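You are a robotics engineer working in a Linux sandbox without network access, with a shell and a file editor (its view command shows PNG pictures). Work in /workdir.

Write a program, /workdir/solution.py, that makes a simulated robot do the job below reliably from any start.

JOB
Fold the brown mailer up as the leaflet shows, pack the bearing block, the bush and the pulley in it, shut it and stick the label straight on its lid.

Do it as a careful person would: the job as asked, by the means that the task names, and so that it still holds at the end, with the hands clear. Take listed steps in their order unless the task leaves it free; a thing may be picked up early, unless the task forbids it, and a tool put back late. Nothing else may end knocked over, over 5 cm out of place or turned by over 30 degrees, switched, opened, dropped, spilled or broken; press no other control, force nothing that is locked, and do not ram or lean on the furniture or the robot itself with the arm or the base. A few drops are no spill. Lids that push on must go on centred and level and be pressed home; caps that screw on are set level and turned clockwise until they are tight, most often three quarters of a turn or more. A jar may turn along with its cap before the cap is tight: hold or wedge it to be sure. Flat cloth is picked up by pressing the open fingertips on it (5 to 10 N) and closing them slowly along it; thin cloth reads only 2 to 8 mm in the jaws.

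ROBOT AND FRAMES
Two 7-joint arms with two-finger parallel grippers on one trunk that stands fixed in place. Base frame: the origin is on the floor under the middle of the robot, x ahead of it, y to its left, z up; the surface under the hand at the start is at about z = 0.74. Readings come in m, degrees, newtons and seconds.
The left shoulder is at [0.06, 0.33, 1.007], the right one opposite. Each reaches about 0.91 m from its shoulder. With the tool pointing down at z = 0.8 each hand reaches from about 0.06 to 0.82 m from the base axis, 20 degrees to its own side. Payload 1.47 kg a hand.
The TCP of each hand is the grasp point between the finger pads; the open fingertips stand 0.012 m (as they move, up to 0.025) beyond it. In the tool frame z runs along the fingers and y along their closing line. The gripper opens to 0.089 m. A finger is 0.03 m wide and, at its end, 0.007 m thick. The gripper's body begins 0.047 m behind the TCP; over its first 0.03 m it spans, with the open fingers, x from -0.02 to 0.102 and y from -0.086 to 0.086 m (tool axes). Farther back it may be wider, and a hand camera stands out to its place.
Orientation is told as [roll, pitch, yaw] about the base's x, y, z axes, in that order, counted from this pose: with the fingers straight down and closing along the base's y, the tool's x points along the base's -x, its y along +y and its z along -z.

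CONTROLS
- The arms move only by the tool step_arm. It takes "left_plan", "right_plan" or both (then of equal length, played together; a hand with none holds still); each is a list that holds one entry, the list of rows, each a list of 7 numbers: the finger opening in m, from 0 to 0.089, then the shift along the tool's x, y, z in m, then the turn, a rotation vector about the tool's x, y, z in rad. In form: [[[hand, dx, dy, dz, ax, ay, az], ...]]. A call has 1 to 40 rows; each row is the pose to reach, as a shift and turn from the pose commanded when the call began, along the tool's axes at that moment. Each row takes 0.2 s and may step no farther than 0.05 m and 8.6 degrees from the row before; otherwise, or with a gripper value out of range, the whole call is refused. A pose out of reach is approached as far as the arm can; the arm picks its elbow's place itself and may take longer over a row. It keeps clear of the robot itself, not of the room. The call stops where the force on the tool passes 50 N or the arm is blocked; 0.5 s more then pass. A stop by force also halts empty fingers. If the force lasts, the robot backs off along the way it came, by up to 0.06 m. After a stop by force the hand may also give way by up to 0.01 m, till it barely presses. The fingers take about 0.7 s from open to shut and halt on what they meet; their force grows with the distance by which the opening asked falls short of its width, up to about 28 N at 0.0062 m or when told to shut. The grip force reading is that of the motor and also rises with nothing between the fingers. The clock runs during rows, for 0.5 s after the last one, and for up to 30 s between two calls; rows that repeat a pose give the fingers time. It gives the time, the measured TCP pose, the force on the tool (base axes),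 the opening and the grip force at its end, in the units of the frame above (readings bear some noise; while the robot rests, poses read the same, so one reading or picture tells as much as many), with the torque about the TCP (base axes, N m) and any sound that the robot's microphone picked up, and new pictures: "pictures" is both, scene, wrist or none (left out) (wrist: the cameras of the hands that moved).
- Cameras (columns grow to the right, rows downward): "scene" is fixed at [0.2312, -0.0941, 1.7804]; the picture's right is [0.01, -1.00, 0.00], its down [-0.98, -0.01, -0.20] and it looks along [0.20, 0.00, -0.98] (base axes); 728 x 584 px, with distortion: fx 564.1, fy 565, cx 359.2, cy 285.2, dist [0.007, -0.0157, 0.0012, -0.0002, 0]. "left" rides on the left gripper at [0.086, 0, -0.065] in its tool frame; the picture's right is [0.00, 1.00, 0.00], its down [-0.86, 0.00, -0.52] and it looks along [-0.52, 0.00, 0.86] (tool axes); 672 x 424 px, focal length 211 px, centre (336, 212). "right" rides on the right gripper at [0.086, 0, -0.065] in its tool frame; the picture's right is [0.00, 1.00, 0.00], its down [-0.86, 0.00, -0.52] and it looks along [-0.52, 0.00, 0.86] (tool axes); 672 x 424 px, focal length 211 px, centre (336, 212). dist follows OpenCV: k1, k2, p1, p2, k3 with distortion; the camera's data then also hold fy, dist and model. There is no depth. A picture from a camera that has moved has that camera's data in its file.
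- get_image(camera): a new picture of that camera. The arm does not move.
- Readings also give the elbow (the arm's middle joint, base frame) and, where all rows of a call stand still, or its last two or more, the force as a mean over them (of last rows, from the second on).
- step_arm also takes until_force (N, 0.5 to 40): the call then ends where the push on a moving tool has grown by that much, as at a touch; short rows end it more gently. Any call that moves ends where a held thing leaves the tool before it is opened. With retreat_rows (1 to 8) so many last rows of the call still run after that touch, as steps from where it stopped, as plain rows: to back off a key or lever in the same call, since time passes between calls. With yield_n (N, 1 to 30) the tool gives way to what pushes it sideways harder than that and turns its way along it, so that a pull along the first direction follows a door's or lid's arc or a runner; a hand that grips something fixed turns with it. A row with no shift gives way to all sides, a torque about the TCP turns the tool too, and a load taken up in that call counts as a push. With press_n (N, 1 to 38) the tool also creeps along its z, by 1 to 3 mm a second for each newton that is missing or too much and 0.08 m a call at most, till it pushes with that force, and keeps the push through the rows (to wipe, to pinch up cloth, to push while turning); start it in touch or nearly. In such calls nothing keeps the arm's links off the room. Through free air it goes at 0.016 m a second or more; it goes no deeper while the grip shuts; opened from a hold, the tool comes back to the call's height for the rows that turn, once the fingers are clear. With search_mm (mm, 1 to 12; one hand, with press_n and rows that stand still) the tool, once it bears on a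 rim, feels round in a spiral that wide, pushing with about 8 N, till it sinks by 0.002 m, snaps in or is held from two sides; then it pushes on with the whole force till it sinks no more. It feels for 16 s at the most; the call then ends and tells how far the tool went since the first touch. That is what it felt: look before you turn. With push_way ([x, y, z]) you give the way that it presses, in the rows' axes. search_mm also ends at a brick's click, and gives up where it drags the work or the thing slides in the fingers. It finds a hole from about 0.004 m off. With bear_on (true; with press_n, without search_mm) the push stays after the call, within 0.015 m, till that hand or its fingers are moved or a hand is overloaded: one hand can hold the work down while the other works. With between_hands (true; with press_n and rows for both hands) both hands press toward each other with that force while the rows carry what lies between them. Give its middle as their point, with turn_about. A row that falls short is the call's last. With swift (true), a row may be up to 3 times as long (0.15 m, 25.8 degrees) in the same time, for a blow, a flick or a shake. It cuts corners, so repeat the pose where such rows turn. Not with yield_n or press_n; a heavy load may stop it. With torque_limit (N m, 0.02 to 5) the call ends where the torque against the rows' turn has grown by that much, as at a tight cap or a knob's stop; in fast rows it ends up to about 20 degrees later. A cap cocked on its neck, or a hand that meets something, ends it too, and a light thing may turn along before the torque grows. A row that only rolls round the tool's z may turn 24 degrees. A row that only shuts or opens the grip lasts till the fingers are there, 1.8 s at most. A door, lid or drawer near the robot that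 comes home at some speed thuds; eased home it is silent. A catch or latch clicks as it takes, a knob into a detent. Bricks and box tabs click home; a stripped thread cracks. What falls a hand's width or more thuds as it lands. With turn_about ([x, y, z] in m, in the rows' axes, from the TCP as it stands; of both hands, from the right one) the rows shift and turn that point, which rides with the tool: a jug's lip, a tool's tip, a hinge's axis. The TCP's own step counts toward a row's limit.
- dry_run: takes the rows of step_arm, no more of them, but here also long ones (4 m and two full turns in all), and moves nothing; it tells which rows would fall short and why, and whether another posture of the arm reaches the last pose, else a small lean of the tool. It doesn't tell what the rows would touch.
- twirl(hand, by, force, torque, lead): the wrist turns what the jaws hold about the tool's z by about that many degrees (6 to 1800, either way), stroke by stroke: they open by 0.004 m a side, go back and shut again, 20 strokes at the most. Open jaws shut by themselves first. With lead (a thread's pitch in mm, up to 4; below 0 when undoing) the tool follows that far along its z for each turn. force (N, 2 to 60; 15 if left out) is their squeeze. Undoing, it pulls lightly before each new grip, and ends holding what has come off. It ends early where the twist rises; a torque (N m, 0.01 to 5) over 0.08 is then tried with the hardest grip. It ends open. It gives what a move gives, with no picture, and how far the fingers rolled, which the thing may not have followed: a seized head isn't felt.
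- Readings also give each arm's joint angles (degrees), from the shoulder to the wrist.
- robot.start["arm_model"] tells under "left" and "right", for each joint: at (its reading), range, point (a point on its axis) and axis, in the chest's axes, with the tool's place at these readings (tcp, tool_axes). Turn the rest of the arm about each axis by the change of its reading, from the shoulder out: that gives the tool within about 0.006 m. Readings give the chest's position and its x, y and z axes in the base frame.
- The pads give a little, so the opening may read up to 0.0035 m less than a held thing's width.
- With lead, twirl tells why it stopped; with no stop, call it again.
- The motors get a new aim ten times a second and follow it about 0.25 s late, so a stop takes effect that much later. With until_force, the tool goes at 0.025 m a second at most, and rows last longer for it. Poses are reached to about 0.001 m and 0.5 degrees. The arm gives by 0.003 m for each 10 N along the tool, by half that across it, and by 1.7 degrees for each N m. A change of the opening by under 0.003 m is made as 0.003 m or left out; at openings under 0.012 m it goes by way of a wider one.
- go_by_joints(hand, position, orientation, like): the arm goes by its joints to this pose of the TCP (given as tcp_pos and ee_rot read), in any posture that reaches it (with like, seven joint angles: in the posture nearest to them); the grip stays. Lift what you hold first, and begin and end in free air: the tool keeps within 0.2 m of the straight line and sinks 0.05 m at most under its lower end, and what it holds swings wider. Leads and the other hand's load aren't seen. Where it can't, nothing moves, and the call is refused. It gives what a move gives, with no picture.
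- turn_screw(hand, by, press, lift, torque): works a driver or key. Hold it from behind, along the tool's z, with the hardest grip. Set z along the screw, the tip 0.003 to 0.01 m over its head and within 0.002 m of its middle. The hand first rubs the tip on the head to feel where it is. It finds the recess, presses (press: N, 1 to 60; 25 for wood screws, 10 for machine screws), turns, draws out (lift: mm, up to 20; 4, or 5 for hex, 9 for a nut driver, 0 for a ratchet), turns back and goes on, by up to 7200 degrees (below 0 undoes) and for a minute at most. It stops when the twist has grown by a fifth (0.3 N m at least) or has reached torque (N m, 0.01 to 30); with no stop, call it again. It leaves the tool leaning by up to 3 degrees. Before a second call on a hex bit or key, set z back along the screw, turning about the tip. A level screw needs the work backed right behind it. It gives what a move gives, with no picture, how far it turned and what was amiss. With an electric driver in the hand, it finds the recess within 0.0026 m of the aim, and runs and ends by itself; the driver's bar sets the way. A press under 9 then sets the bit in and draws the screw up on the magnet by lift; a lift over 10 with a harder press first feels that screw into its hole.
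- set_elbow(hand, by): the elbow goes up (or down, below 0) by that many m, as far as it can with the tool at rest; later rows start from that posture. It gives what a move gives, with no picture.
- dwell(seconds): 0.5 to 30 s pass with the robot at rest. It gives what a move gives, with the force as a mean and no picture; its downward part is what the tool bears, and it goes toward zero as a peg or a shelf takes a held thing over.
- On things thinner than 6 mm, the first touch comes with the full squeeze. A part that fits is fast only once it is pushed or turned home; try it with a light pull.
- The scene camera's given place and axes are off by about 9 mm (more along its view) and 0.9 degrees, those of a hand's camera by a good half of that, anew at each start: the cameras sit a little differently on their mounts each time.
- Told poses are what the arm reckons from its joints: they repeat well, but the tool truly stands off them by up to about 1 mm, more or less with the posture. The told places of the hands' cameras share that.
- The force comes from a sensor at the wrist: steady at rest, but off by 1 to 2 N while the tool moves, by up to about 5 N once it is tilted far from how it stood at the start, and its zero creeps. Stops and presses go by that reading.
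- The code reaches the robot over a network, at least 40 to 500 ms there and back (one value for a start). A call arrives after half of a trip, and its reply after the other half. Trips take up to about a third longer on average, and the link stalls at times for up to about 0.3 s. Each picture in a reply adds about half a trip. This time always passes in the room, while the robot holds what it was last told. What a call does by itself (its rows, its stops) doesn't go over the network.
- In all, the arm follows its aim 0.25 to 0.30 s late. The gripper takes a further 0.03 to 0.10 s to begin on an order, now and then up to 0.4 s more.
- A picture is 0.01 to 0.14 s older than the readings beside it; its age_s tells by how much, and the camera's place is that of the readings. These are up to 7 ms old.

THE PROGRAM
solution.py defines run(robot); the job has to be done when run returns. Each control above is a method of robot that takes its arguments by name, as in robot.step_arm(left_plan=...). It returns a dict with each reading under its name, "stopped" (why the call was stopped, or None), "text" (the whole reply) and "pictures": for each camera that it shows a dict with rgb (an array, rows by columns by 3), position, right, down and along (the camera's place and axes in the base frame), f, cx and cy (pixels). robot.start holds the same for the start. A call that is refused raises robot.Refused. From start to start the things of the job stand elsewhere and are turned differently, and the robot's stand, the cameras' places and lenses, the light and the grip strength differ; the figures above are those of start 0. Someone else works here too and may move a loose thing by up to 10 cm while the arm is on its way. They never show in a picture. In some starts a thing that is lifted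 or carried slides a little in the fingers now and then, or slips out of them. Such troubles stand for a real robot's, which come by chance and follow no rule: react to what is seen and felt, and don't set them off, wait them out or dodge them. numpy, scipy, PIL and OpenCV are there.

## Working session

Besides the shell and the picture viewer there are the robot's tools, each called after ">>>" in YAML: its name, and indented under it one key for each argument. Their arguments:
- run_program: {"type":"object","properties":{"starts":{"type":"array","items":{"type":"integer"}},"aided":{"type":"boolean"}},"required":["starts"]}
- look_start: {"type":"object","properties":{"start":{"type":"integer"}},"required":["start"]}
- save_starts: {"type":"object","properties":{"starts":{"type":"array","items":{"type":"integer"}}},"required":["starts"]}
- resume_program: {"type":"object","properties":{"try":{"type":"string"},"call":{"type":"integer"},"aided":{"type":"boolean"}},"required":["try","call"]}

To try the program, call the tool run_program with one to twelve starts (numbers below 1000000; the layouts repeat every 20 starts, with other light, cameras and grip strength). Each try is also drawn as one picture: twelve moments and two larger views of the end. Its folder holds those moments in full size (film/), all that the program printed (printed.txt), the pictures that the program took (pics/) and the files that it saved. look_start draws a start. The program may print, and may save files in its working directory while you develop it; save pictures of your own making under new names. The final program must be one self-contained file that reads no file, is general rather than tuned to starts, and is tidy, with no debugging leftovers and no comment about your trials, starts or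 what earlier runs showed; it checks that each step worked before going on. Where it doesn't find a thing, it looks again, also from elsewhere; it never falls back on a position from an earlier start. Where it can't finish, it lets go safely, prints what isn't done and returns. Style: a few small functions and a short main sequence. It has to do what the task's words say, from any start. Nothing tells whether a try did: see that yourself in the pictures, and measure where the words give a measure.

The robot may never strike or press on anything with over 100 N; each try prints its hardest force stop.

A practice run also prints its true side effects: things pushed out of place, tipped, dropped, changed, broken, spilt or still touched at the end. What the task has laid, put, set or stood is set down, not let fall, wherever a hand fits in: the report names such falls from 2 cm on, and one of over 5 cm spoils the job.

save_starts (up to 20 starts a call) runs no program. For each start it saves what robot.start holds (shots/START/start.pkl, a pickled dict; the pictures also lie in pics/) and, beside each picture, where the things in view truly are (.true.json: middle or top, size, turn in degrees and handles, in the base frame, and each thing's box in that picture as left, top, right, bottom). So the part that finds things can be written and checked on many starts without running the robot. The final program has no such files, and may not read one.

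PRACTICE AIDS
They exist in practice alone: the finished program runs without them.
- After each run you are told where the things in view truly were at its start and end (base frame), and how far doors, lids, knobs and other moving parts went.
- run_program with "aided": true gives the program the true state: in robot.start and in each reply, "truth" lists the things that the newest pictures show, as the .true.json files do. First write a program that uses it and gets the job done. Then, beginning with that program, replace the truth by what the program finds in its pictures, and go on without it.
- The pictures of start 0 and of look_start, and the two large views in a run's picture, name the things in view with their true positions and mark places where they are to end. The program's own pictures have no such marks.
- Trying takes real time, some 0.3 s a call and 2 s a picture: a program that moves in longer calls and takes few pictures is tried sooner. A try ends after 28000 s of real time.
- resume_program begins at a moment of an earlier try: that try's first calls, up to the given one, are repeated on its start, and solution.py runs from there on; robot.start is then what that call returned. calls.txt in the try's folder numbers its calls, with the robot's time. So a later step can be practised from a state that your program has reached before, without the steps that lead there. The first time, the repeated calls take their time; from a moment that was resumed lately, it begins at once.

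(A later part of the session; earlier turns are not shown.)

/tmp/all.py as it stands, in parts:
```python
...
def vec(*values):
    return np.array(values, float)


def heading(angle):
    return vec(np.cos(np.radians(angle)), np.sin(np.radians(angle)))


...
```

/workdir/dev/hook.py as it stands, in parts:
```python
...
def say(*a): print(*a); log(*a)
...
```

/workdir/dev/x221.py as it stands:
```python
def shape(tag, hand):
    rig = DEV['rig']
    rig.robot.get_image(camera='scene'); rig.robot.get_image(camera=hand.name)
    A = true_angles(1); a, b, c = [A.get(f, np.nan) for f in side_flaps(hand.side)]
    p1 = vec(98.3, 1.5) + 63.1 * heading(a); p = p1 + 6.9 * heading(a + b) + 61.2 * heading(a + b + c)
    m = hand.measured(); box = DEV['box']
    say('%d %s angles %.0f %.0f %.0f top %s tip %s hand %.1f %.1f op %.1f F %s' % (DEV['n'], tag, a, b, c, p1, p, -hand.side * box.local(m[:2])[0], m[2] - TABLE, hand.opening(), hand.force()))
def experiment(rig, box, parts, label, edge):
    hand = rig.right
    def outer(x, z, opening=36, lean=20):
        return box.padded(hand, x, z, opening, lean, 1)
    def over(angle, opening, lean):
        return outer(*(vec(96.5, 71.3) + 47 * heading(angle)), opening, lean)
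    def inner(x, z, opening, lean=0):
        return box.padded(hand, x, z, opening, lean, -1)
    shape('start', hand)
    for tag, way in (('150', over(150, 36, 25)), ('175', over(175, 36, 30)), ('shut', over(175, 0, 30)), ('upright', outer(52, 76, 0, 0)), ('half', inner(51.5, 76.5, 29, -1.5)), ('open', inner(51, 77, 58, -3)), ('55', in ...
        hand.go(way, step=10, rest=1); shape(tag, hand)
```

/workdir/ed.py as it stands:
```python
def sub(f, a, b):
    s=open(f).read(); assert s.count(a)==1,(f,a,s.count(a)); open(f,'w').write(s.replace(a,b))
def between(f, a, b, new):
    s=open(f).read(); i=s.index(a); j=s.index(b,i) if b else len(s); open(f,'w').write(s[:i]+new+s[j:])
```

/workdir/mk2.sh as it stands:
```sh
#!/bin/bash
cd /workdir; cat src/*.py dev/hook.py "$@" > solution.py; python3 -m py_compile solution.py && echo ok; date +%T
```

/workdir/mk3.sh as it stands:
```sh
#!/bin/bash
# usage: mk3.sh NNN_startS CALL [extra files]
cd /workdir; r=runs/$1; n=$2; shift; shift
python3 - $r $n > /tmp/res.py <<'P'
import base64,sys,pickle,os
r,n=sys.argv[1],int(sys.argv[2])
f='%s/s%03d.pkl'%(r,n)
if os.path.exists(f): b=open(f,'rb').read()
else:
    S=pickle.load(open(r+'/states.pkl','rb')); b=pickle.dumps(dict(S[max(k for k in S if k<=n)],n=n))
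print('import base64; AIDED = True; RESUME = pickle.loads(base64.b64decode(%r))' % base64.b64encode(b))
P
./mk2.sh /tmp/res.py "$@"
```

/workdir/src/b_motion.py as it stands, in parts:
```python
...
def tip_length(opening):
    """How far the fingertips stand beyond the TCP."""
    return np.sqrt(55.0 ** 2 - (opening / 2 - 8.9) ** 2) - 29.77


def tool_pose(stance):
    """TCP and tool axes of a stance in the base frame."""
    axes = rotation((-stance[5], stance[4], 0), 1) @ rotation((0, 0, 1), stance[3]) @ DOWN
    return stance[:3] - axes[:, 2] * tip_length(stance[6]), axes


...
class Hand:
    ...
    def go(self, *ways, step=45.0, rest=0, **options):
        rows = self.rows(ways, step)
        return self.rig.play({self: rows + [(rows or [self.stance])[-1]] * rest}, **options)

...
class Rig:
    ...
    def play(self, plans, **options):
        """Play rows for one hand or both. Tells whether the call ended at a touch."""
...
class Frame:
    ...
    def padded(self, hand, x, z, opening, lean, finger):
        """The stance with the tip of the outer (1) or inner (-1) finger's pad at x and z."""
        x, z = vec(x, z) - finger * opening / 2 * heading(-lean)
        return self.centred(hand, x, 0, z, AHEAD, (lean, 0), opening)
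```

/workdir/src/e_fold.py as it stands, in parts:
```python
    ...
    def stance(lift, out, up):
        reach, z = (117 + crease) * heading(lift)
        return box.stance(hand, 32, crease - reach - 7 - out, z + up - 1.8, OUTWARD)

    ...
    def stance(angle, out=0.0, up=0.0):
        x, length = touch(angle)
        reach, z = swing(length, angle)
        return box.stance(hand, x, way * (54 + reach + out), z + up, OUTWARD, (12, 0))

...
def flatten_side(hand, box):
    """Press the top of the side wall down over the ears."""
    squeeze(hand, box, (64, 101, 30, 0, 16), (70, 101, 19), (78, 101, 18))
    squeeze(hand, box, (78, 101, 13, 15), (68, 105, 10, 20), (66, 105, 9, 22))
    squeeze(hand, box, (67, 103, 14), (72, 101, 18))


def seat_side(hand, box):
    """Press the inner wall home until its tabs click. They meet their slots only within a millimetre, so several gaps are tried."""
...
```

>>> resume_program:
  try: "152_start69"
  call: 218
  aided: true

```text
start 69: the program ran to its end; ended at 568 s after 23 calls; force stops 0; side effects: ship box right side is still touched; ship box right roll is still touched; ship box right inner is still touched; ship box left inner is still touched; picture: runs/159_start69/film.png
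truly, at the start (base frame, m): brown mailer middle [0.481, -0.018, 0.741], turned 7.0 degrees; bearing block middle [0.335, 0.265, 0.748], turned -49.0 degrees; brown mailer inside top [0.48, -0.014, 0.743], turned 7.0 degrees; bush middle [0.349, 0.419, 0.748], turned -90.0 degrees; pulley middle [0.576, 0.288, 0.748], turned -41.0 degrees; label middle [0.31, -0.226, 0.815], turned -118.0 degrees; brown mailer front wall middle [0.491, -0.102, 0.741], turned to 0.0 degrees (shut 90.0, open 0.0); brown mailer left front ear middle [0.373, -0.115, 0.741], turned to -0.0 degrees (shut 90.0, open 0.0); brown mailer left outer wall middle [0.352, -0.033, 0.741], turned to -0.0 degrees (shut 90.0, open 0.0); label feeder middle [0.354, -0.25, 0.777], turned -118.0 degrees; brown mailer left wall top middle [0.317, -0.037, 0.741], turned to 0.0 degrees (shut 90.0, open 0.0); brown mailer tuck flap middle [0.451, 0.23, 0.741], turned to -0.0 degrees (shut 90.0, open 0.0); brown mailer right front ear middle [0.609, -0.087, 0.741], turned to -0.0 degrees (shut 90.0, open 0.0); brown mailer back wall middle [0.47, 0.067, 0.741], turned to -0.0 degrees (shut 90.0, open 0.0); brown mailer left back ear middle [0.353, 0.052, 0.741], turned to 0.0 degrees (shut 90.0, open 0.0); brown mailer right outer wall middle [0.61, -0.002, 0.741], turned to -0.0 degrees (shut 90.0, open 0.0)
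truly, at the end (base frame, m): brown mailer middle [0.47, 0.162, 0.742], turned 93.0 degrees; bearing block middle [0.303, 0.51, 0.748], turned 0.0 degrees; brown mailer inside top [0.466, 0.162, 0.743], turned 93.0 degrees; bush middle [0.408, 0.51, 0.748], turned -60.0 degrees; pulley middle [0.582, 0.509, 0.748], turned -43.0 degrees; label middle [0.31, -0.226, 0.815], turned -118.0 degrees; brown mailer right inner wall middle [0.465, 0.254, 0.774], turned to 92.5 degrees (shut 90.0, open 0.0); brown mailer right outer wall middle [0.465, 0.26, 0.773], turned to 90.0 degrees (shut 90.0, open 0.0); brown mailer left inner wall middle [0.474, 0.092, 0.801], turned to 98.3 degrees (shut 90.0, open 0.0); brown mailer right back ear middle [0.434, 0.256, 0.772], turned to 89.5 degrees (shut 90.0, open 0.0); brown mailer left wall top middle [0.475, 0.062, 0.808], turned to 13.9 degrees (shut 90.0, open 0.0); brown mailer right wall top middle [0.465, 0.257, 0.805], turned to 87.9 degrees (shut 90.0, open 0.0); brown mailer right front ear middle [0.496, 0.259, 0.772], turned to 89.5 degrees (shut 90.0, open 0.0); brown mailer left outer wall middle [0.475, 0.063, 0.773], turned to 87.3 degrees (shut 90.0, open 0.0); brown mailer left front ear middle [0.506, 0.069, 0.772], turned to 89.2 degrees (shut 90.0, open 0.0); brown mailer left back ear middle [0.444, 0.065, 0.772], turned to 89.2 degrees (shut 90.0, open 0.0)
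truly, parts that move: brown mailer front wall turns from 90 (shut) to 0 (open) degrees: 0 at the start, 0 to 140.6 on the way, 88.1 at the end; brown mailer left front ear turns from 90 (shut) to 0 (open) degrees: -0 at the start, -8.7 to 164.7 on the way, 89.2 at the end; brown mailer left outer wall turns from 90 (shut) to 0 (open) degrees: -0 at the start, -0.1 to 90.3 on the way, 87.3 at the end; brown mailer left wall top turns from 90 (shut) to 0 (open) degrees: 0 at the start, -0.6 to 16.8 on the way, 13.9 at the end; brown mailer tuck flap turns from 90 (shut) to 0 (open) degrees: -0 at the start, -0 to -0 on the way, -0 at the end; brown mailer right front ear turns from 90 (shut) to 0 (open) degrees: -0 at the start, -8.7 to 163.2 on the way, 89.5 at the end; brown mailer back wall turns from 90 (shut) to 0 (open) degrees: -0 at the start, -0 to 142.8 on the way, 88.1 at the end; brown mailer left back ear turns from 90 (shut) to 0 (open) degrees: 0 at the start, -13.9 to 164.8 on the way, 89.2 at the end
220 start angles nan 11 33 top [nan nan] tip [nan nan] hand 48.2 109.8 op 35.9 F [ 0.  -0.4  1.4]
223 150 angles nan 17 44 top [nan nan] tip [nan nan] hand 39.6 102.0 op 35.9 F [ 0.6 -0.4  2.1]
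226 175 angles 90 16 75 top [98.2 64.6] tip [35.1 70.9] hand 34.5 84.0 op 35.6 F [0.6 0.1 1.9]
229 shut angles 87 15 80 top [102.   64.5] tip [39.5 70.5] hand 50.2 74.1 op 0.0 F [-0.4  0.   1.7]
232 upright angles 84 13 80 top [104.5  64.3] tip [42.4 73.7] hand 52.7 74.8 op 0.0 F [0.3 0.  1.4]
235 half angles 86 13 79 top [103.3  64.4] tip [41.1 74.3] hand 66.6 75.9 op 28.9 F [-0.7 -0.1  1.2]
238 open angles 85 13 79 top [103.8  64.4] tip [41.8 74.6] hand 80.2 77.6 op 58.5 F [-0.9 -0.1  1.3]
241 55 angles 87 14 98 top [101.2  64.5] tip [42.2 50.7] hand 79.0 53.7 op 58.5 F [-0.   0.1  1.6]
steps  end@241
label [-379.5  179.2] yaw -31 [0.815, 0.816]
```

```bash
cd /workdir && python3 - <<'P'
s=open('dev/x221.py').read()
i=s.index('def experiment')
open('dev/x222.py','w').write(s[:i]+'''
def lagged(hand, ways, lag, step=10):
    rows = hand.rows(ways, step); rows += rows[-1:] * 4
    openings = [hand.stance[6]] * lag + [r[6] for r in rows]
    out = []
    for r, o in zip(rows, openings):
        tcp, axes = tool_pose(r)
        out.append(np.r_[tcp + axes[:, 2] * tip_length(o), r[3:6], o])
    hand.rig.play({hand: out})
def experiment(rig, box, parts, label, edge):
    hand = rig.right
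    def outer(x, z, opening=36, lean=20):
        return box.padded(hand, x, z, opening, lean, 1)
    def rising(angle, radius=109):
        return outer(*(vec(98.3, 1.5) + radius * heading(angle)))
    def over(angle, opening, lean, r=47):
        return outer(*(vec(96.5, 71.3) + r * heading(angle)), opening, lean)
    def inner(x, z, opening, lean=0):
        return box.padded(hand, x, z, opening, lean, -1)
    hand.go(rising(85), rising(85, 100), rising(95, 100), rising(106, 100), step=10, rest=1)
    shape('start', hand)
    for r, lag in ((37, 0), (37, 2), (47, 0), (47, 2)):
        ways = [over(150, 36, 25, r), over(175, 36, 30, r), over(175, 0, 30, r), outer(52 if r == 47 else 60, 76 if r == 47 else 75, 0, 0), inner(51, 77, 58, -3)]
        lagged(hand, ways, lag); shape('r %d lag %d' % (r, lag), hand)
        hand.go(outer(62, 75, 0, 0), over(175, 0, 30, 36), step=4); hand.go(over(172, 36, 30, 40), step=4, rest=1)
        hand.go(over(150, 36, 25, 42), over(134, 36, 20, r + 5), step=6, rest=1); shape('back', hand)
''')
P
./mk3.sh 152_start69 218 dev/x222.py
```

```text
ok
01:42:23
```

>>> resume_program:
  try: "152_start69"
  call: 218
  aided: true

```text
start 69: the program ran to its end; ended at 617 s after 35 calls; force stops 0; side effects: ship box right side is still touched; ship box right roll is still touched; ship box right inner is still touched; picture: runs/160_start69/film.png
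truly, at the start (base frame, m): brown mailer middle [0.481, -0.018, 0.741], turned 7.0 degrees; bearing block middle [0.335, 0.265, 0.748], turned -49.0 degrees; brown mailer inside top [0.48, -0.014, 0.743], turned 7.0 degrees; bush middle [0.349, 0.419, 0.748], turned -90.0 degrees; pulley middle [0.576, 0.288, 0.748], turned -41.0 degrees; label middle [0.31, -0.226, 0.815], turned -118.0 degrees; brown mailer front wall middle [0.491, -0.102, 0.741], turned to 0.0 degrees (shut 90.0, open 0.0); brown mailer left front ear middle [0.373, -0.115, 0.741], turned to -0.0 degrees (shut 90.0, open 0.0); brown mailer left outer wall middle [0.352, -0.033, 0.741], turned to -0.0 degrees (shut 90.0, open 0.0); label feeder middle [0.354, -0.25, 0.777], turned -118.0 degrees; brown mailer left wall top middle [0.317, -0.037, 0.741], turned to 0.0 degrees (shut 90.0, open 0.0); brown mailer tuck flap middle [0.451, 0.23, 0.741], turned to -0.0 degrees (shut 90.0, open 0.0); brown mailer right front ear middle [0.609, -0.087, 0.741], turned to -0.0 degrees (shut 90.0, open 0.0); brown mailer back wall middle [0.47, 0.067, 0.741], turned to -0.0 degrees (shut 90.0, open 0.0); brown mailer left back ear middle [0.353, 0.052, 0.741], turned to 0.0 degrees (shut 90.0, open 0.0); brown mailer right outer wall middle [0.61, -0.002, 0.741], turned to -0.0 degrees (shut 90.0, open 0.0)
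truly, at the end (base frame, m): brown mailer middle [0.469, 0.161, 0.742], turned 93.0 degrees; bearing block middle [0.303, 0.51, 0.748], turned 0.0 degrees; brown mailer inside top [0.465, 0.161, 0.743], turned 93.0 degrees; bush middle [0.408, 0.51, 0.748], turned -60.0 degrees; pulley middle [0.582, 0.509, 0.748], turned -43.0 degrees; label middle [0.31, -0.226, 0.815], turned -118.0 degrees; brown mailer right inner wall middle [0.465, 0.253, 0.774], turned to 92.1 degrees (shut 90.0, open 0.0); brown mailer right outer wall middle [0.465, 0.26, 0.773], turned to 89.9 degrees (shut 90.0, open 0.0); brown mailer right wall top middle [0.465, 0.256, 0.805], turned to 88.3 degrees (shut 90.0, open 0.0); brown mailer right front ear middle [0.496, 0.258, 0.772], turned to 89.5 degrees (shut 90.0, open 0.0); brown mailer lid middle [0.412, 0.159, 0.857], turned to -0.7 degrees (shut 90.0, open 0.0); brown mailer left lid wing middle [0.417, 0.049, 0.857], turned to -1.2 degrees (shut 90.0, open 0.0); brown mailer right lid wing middle [0.406, 0.269, 0.857], turned to 0.3 degrees (shut 90.0, open 0.0); brown mailer tuck flap middle [0.409, 0.159, 0.937], turned to -0.0 degrees (shut 90.0, open 0.0); brown mailer back wall middle [0.415, 0.159, 0.773], turned to 88.4 degrees (shut 90.0, open 0.0); brown mailer left inner wall middle [0.477, 0.014, 0.817], turned to 45.6 degrees (shut 90.0, open 0.0)
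truly, parts that move: brown mailer front wall turns from 90 (shut) to 0 (open) degrees: 0 at the start, 0 to 0 on the way, 0 at the end; brown mailer left front ear turns from 90 (shut) to 0 (open) degrees: -0 at the start, -0 to 89.2 on the way, 87 at the end; brown mailer left outer wall turns from 90 (shut) to 0 (open) degrees: -0 at the start, -0 to 87 on the way, 38.5 at the end; brown mailer left wall top turns from 90 (shut) to 0 (open) degrees: 0 at the start, 0 to 28.2 on the way, 13 at the end; brown mailer tuck flap turns from 90 (shut) to 0 (open) degrees: -0 at the start, -0 to -0 on the way, -0 at the end; brown mailer right front ear turns from 90 (shut) to 0 (open) degrees: -0 at the start, -0 to 89.7 on the way, 89.5 at the end; brown mailer back wall turns from 90 (shut) to 0 (open) degrees: -0 at the start, -0 to 88.4 on the way, 88.4 at the end; brown mailer left back ear turns from 90 (shut) to 0 (open) degrees: 0 at the start, 0 to 89.1 on the way, 86.9 at the end
221 start angles nan 12 34 top [nan nan] tip [nan nan] hand 53.9 102.4 op 35.9 F [-0.4 -1.5  1. ]
224 r 37 lag 0 angles 87 28 61 top [101.6  64.5] tip [37.6 75.4] hand 80.2 78.3 op 58.0 F [-0.2  0.1  1.4]
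229 back angles nan 18 52 top [nan nan] tip [nan nan] hand 50.5 106.7 op 35.6 F [-0.5 -0.2  0.6]
232 r 37 lag 2 angles 83 23 71 top [106.4  64.1] tip [43.5 74.7] hand 80.0 77.6 op 58.5 F [-0.3 -0.1  0.9]
237 back angles nan 18 60 top [nan nan] tip [nan nan] hand 50.7 107.2 op 36.4 F [-0.1 -0.3  0.4]
240 r 47 lag 0 angles nan 22 75 top [nan nan] tip [nan nan] hand 80.1 78.0 op 57.7 F [-0.5 -0.6  1.4]
245 back angles nan nan 46 top [nan nan] tip [nan nan] hand 43.1 114.0 op 35.6 F [-0.2 -0.1  0.1]
248 r 47 lag 2 angles 38 13 46 top [147.8  40.7] tip [144.4 106.8] hand 80.0 77.8 op 58.0 F [-0.2 -0.3  0.3]
253 back angles nan nan 46 top [nan nan] tip [nan nan] hand 42.9 114.2 op 35.6 F [-0.3 -0.1  0.4]
steps  end@253
label [-378.6  178.1] yaw -31 [0.815, 0.816]
```

```bash
cd /workdir && python3 - <<'P'
s=open('dev/x222.py').read()
i=s.index("    for r, lag in")
open('dev/x223.py','w').write(s[:i]+'''    r = 36
    for k, lag in enumerate((2, 3, 0)):
        ways = [over(150, 36, 25, r), over(175, 36, 30, r), over(175, 0, 30, r), outer(62, 75, 0, 0), inner(60, 75.5, 58, -3)]
        lagged(hand, ways, lag); shape('r %d lag %d' % (r, lag), hand)
        if k == 2: break
        hand.go(outer(62, 75, 0, 0), over(175, 0, 30, 36), step=4); hand.go(over(172, 36, 30, 36), step=4, rest=1)
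        hand.go(over(150, 36, 25, 36), step=6, rest=1); shape('back', hand)
    say(hand.go(inner(50, 55, 58), inner(60, 37, 42.5), step=10, rest=2, until_force=12)); shape('down', hand)
    rig.clicks = 0
    flatten_side(hand, box); shape('flat', hand)
    seat_side(hand, box); shape('seat', hand)
''')
P
./mk3.sh 152_start69 218 dev/x223.py
```

```text
ok
01:45:37
```

>>> resume_program:
  try: "152_start69"
  call: 218
  aided: true

```text
start 69: the program ran to its end; ended at 619 s after 38 calls; force stops 0; side effects: ship box right side is still touched; ship box right roll is still touched; ship box right inner is still touched; ship box left roll is still touched; picture: runs/161_start69/film.png
truly, at the start (base frame, m): brown mailer middle [0.481, -0.018, 0.741], turned 7.0 degrees; bearing block middle [0.335, 0.265, 0.748], turned -49.0 degrees; brown mailer inside top [0.48, -0.014, 0.743], turned 7.0 degrees; bush middle [0.349, 0.419, 0.748], turned -90.0 degrees; pulley middle [0.576, 0.288, 0.748], turned -41.0 degrees; label middle [0.31, -0.226, 0.815], turned -118.0 degrees; brown mailer front wall middle [0.491, -0.102, 0.741], turned to 0.0 degrees (shut 90.0, open 0.0); brown mailer left front ear middle [0.373, -0.115, 0.741], turned to -0.0 degrees (shut 90.0, open 0.0); brown mailer left outer wall middle [0.352, -0.033, 0.741], turned to -0.0 degrees (shut 90.0, open 0.0); label feeder middle [0.354, -0.25, 0.777], turned -118.0 degrees; brown mailer left wall top middle [0.317, -0.037, 0.741], turned to 0.0 degrees (shut 90.0, open 0.0); brown mailer tuck flap middle [0.451, 0.23, 0.741], turned to -0.0 degrees (shut 90.0, open 0.0); brown mailer right front ear middle [0.609, -0.087, 0.741], turned to -0.0 degrees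 (shut 90.0, open 0.0); brown mailer back wall middle [0.47, 0.067, 0.741], turned to -0.0 degrees (shut 90.0, open 0.0); brown mailer left back ear middle [0.353, 0.052, 0.741], turned to 0.0 degrees (shut 90.0, open 0.0); brown mailer right outer wall middle [0.61, -0.002, 0.741], turned to -0.0 degrees (shut 90.0, open 0.0)
truly, at the end (base frame, m): brown mailer middle [0.469, 0.162, 0.742], turned 93.0 degrees; bearing block middle [0.303, 0.51, 0.748], turned 0.0 degrees; brown mailer inside top [0.465, 0.162, 0.743], turned 93.0 degrees; bush middle [0.408, 0.51, 0.748], turned -60.0 degrees; pulley middle [0.582, 0.509, 0.748], turned -43.0 degrees; label middle [0.31, -0.226, 0.815], turned -118.0 degrees; brown mailer left inner wall middle [0.473, 0.07, 0.774], turned to 93.3 degrees (shut 90.0, open 0.0); brown mailer left outer wall middle [0.474, 0.064, 0.773], turned to 90.0 degrees (shut 90.0, open 0.0); brown mailer right outer wall middle [0.463, 0.26, 0.773], turned to 89.9 degrees (shut 90.0, open 0.0); brown mailer right wall top middle [0.464, 0.256, 0.805], turned to 88.4 degrees (shut 90.0, open 0.0); brown mailer left wall top middle [0.474, 0.067, 0.805], turned to 87.1 degrees (shut 90.0, open 0.0); brown mailer left front ear middle [0.504, 0.068, 0.772], turned to 89.5 degrees (shut 90.0, open 0.0); brown mailer right front ear middle [0.494, 0.258, 0.772], turned to 89.5 degrees (shut 90.0, open 0.0); brown mailer right lid wing middle [0.407, 0.269, 0.857], turned to 0.3 degrees (shut 90.0, open 0.0); brown mailer left lid wing middle [0.418, 0.049, 0.857], turned to -1.2 degrees (shut 90.0, open 0.0); brown mailer back wall middle [0.414, 0.159, 0.773], turned to 89.3 degrees (shut 90.0, open 0.0)
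truly, parts that move: brown mailer front wall turns from 90 (shut) to 0 (open) degrees: 0 at the start, 0 to 0 on the way, 0 at the end; brown mailer left front ear turns from 90 (shut) to 0 (open) degrees: -0 at the start, -0 to 90 on the way, 89.5 at the end; brown mailer left outer wall turns from 90 (shut) to 0 (open) degrees: -0 at the start, -0 to 90.4 on the way, 90 at the end; brown mailer left wall top turns from 90 (shut) to 0 (open) degrees: 0 at the start, 0 to 89.9 on the way, 87.1 at the end; brown mailer tuck flap turns from 90 (shut) to 0 (open) degrees: -0 at the start, -0 to -0 on the way, -0 at the end; brown mailer right front ear turns from 90 (shut) to 0 (open) degrees: -0 at the start, -0 to 89.9 on the way, 89.5 at the end; brown mailer back wall turns from 90 (shut) to 0 (open) degrees: -0 at the start, -0 to 89.3 on the way, 89.3 at the end; brown mailer left back ear turns from 90 (shut) to 0 (open) degrees: 0 at the start, 0 to 89.4 on the way, 89.4 at the end
221 start angles nan 12 34 top [nan nan] tip [nan nan] hand 53.9 102.4 op 35.9 F [-0.4 -1.5  1. ]
224 r 36 lag 2 angles 90 19 68 top [98.5 64.6] tip [35.1 73.8] hand 88.8 76.2 op 57.7 F [-1.1 -0.2  1.5]
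229 back angles nan 14 56 top [nan nan] tip [nan nan] hand 48.1 95.3 op 35.6 F [0.3 0.  0.8]
232 r 36 lag 3 angles 85 16 78 top [104.   64.3] tip [41.5 72.1] hand 87.8 75.0 op 58.0 F [-0.3 -0.2  1.1]
237 back angles nan 14 73 top [nan nan] tip [nan nan] hand 48.6 95.1 op 35.9 F [ 0.3 -0.1  1. ]
240 r 36 lag 0 angles 73 17 87 top [117.1  61.7] tip [56.1 72.6] hand 88.5 75.8 op 58.0 F [-0.5 -0.2  1.1]
False
243 down angles 89 19 116 top [99.7 64.6] tip [53.  29.3] hand 80.6 35.0 op 42.4 F [-0.6 -0.   1.2]
249 flat angles 88 67 92 top [100.   64.6] tip [70.1 11. ] hand 86.6 25.1 op 29.1 F [ 0.1 -0.9 -0.4]
256 seat angles 90 87 93 top [98.3 64.6] tip [91.8  3.8] hand 94.8 16.4 op 14.0 F [ 2.1  1.4 24.7]
steps  end@256
label [-379.6  178.2] yaw -31 [0.815, 0.816]
```

```bash
cd /workdir && python3 - <<'P'
from ed import *
between('src/e_fold.py', "    def rising(angle, radius=109):", "    if hand.go(inner(50, 55, 58)", '''    def rising(angle):
        return outer(*(vec(98.3, 1.5) + np.interp(angle, (2, 10, 30, 45, 55, 85), (125, 121, 113, 109, 109, 100)) * heading(angle)))

    def over(angle, opening, lean):
        return outer(*(vec(96.5, 71.3) + 36 * heading(angle)), opening, lean)

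    def inner(x, z, opening, lean=0):
        return box.padded(hand, x, z, opening, lean, -1)

    hand.go(outer(240, 70), outer(236, 6), rest=1)
    hand.go((rising(2), 5), *[(rising(angle), 10) for angle in (10, 20, 30, 45)],
            *[(rising(angle), 14) for angle in (55, 65, 75, 85, 95, 106)], rest=2)
    hand.go(over(150, 36, 25), over(175, 36, 30), over(175, 0, 30), outer(62, 75, 0, 0), inner(60, 75.5, 58, -3), step=10, rest=3)
''')
P
sed -n '/^def roll_side/,/^def raise_side/p' src/e_fold.py; cat src/*.py > solution.py && python3 -m py_compile solution.py
```

```text
def roll_side(hand, box):
    """Raise the side flap from below, roll its end over the ears and take it between the fingers."""
    def outer(x, z, opening=36, lean=20):
        return box.padded(hand, x, z, opening, lean, 1)

    def rising(angle):
        return outer(*(vec(98.3, 1.5) + np.interp(angle, (2, 10, 30, 45, 55, 85), (125, 121, 113, 109, 109, 100)) * heading(angle)))

    def over(angle, opening, lean):
        return outer(*(vec(96.5, 71.3) + 36 * heading(angle)), opening, lean)

    def inner(x, z, opening, lean=0):
        return box.padded(hand, x, z, opening, lean, -1)

    hand.go(outer(240, 70), outer(236, 6), rest=1)
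    hand.go((rising(2), 5), *[(rising(angle), 10) for angle in (10, 20, 30, 45)],
            *[(rising(angle), 14) for angle in (55, 65, 75, 85, 95, 106)], rest=2)
    hand.go(over(150, 36, 25), over(175, 36, 30), over(175, 0, 30), outer(62, 75, 0, 0), inner(60, 75.5, 58, -3), step=10, rest=3)
    if hand.go(inner(50, 55, 58), inner(60, 37, 42.5), step=10, rest=2, until_force=12):
        raise Trouble('the side flap slid out from under the fingers')


def raise_side(hand, box):
```

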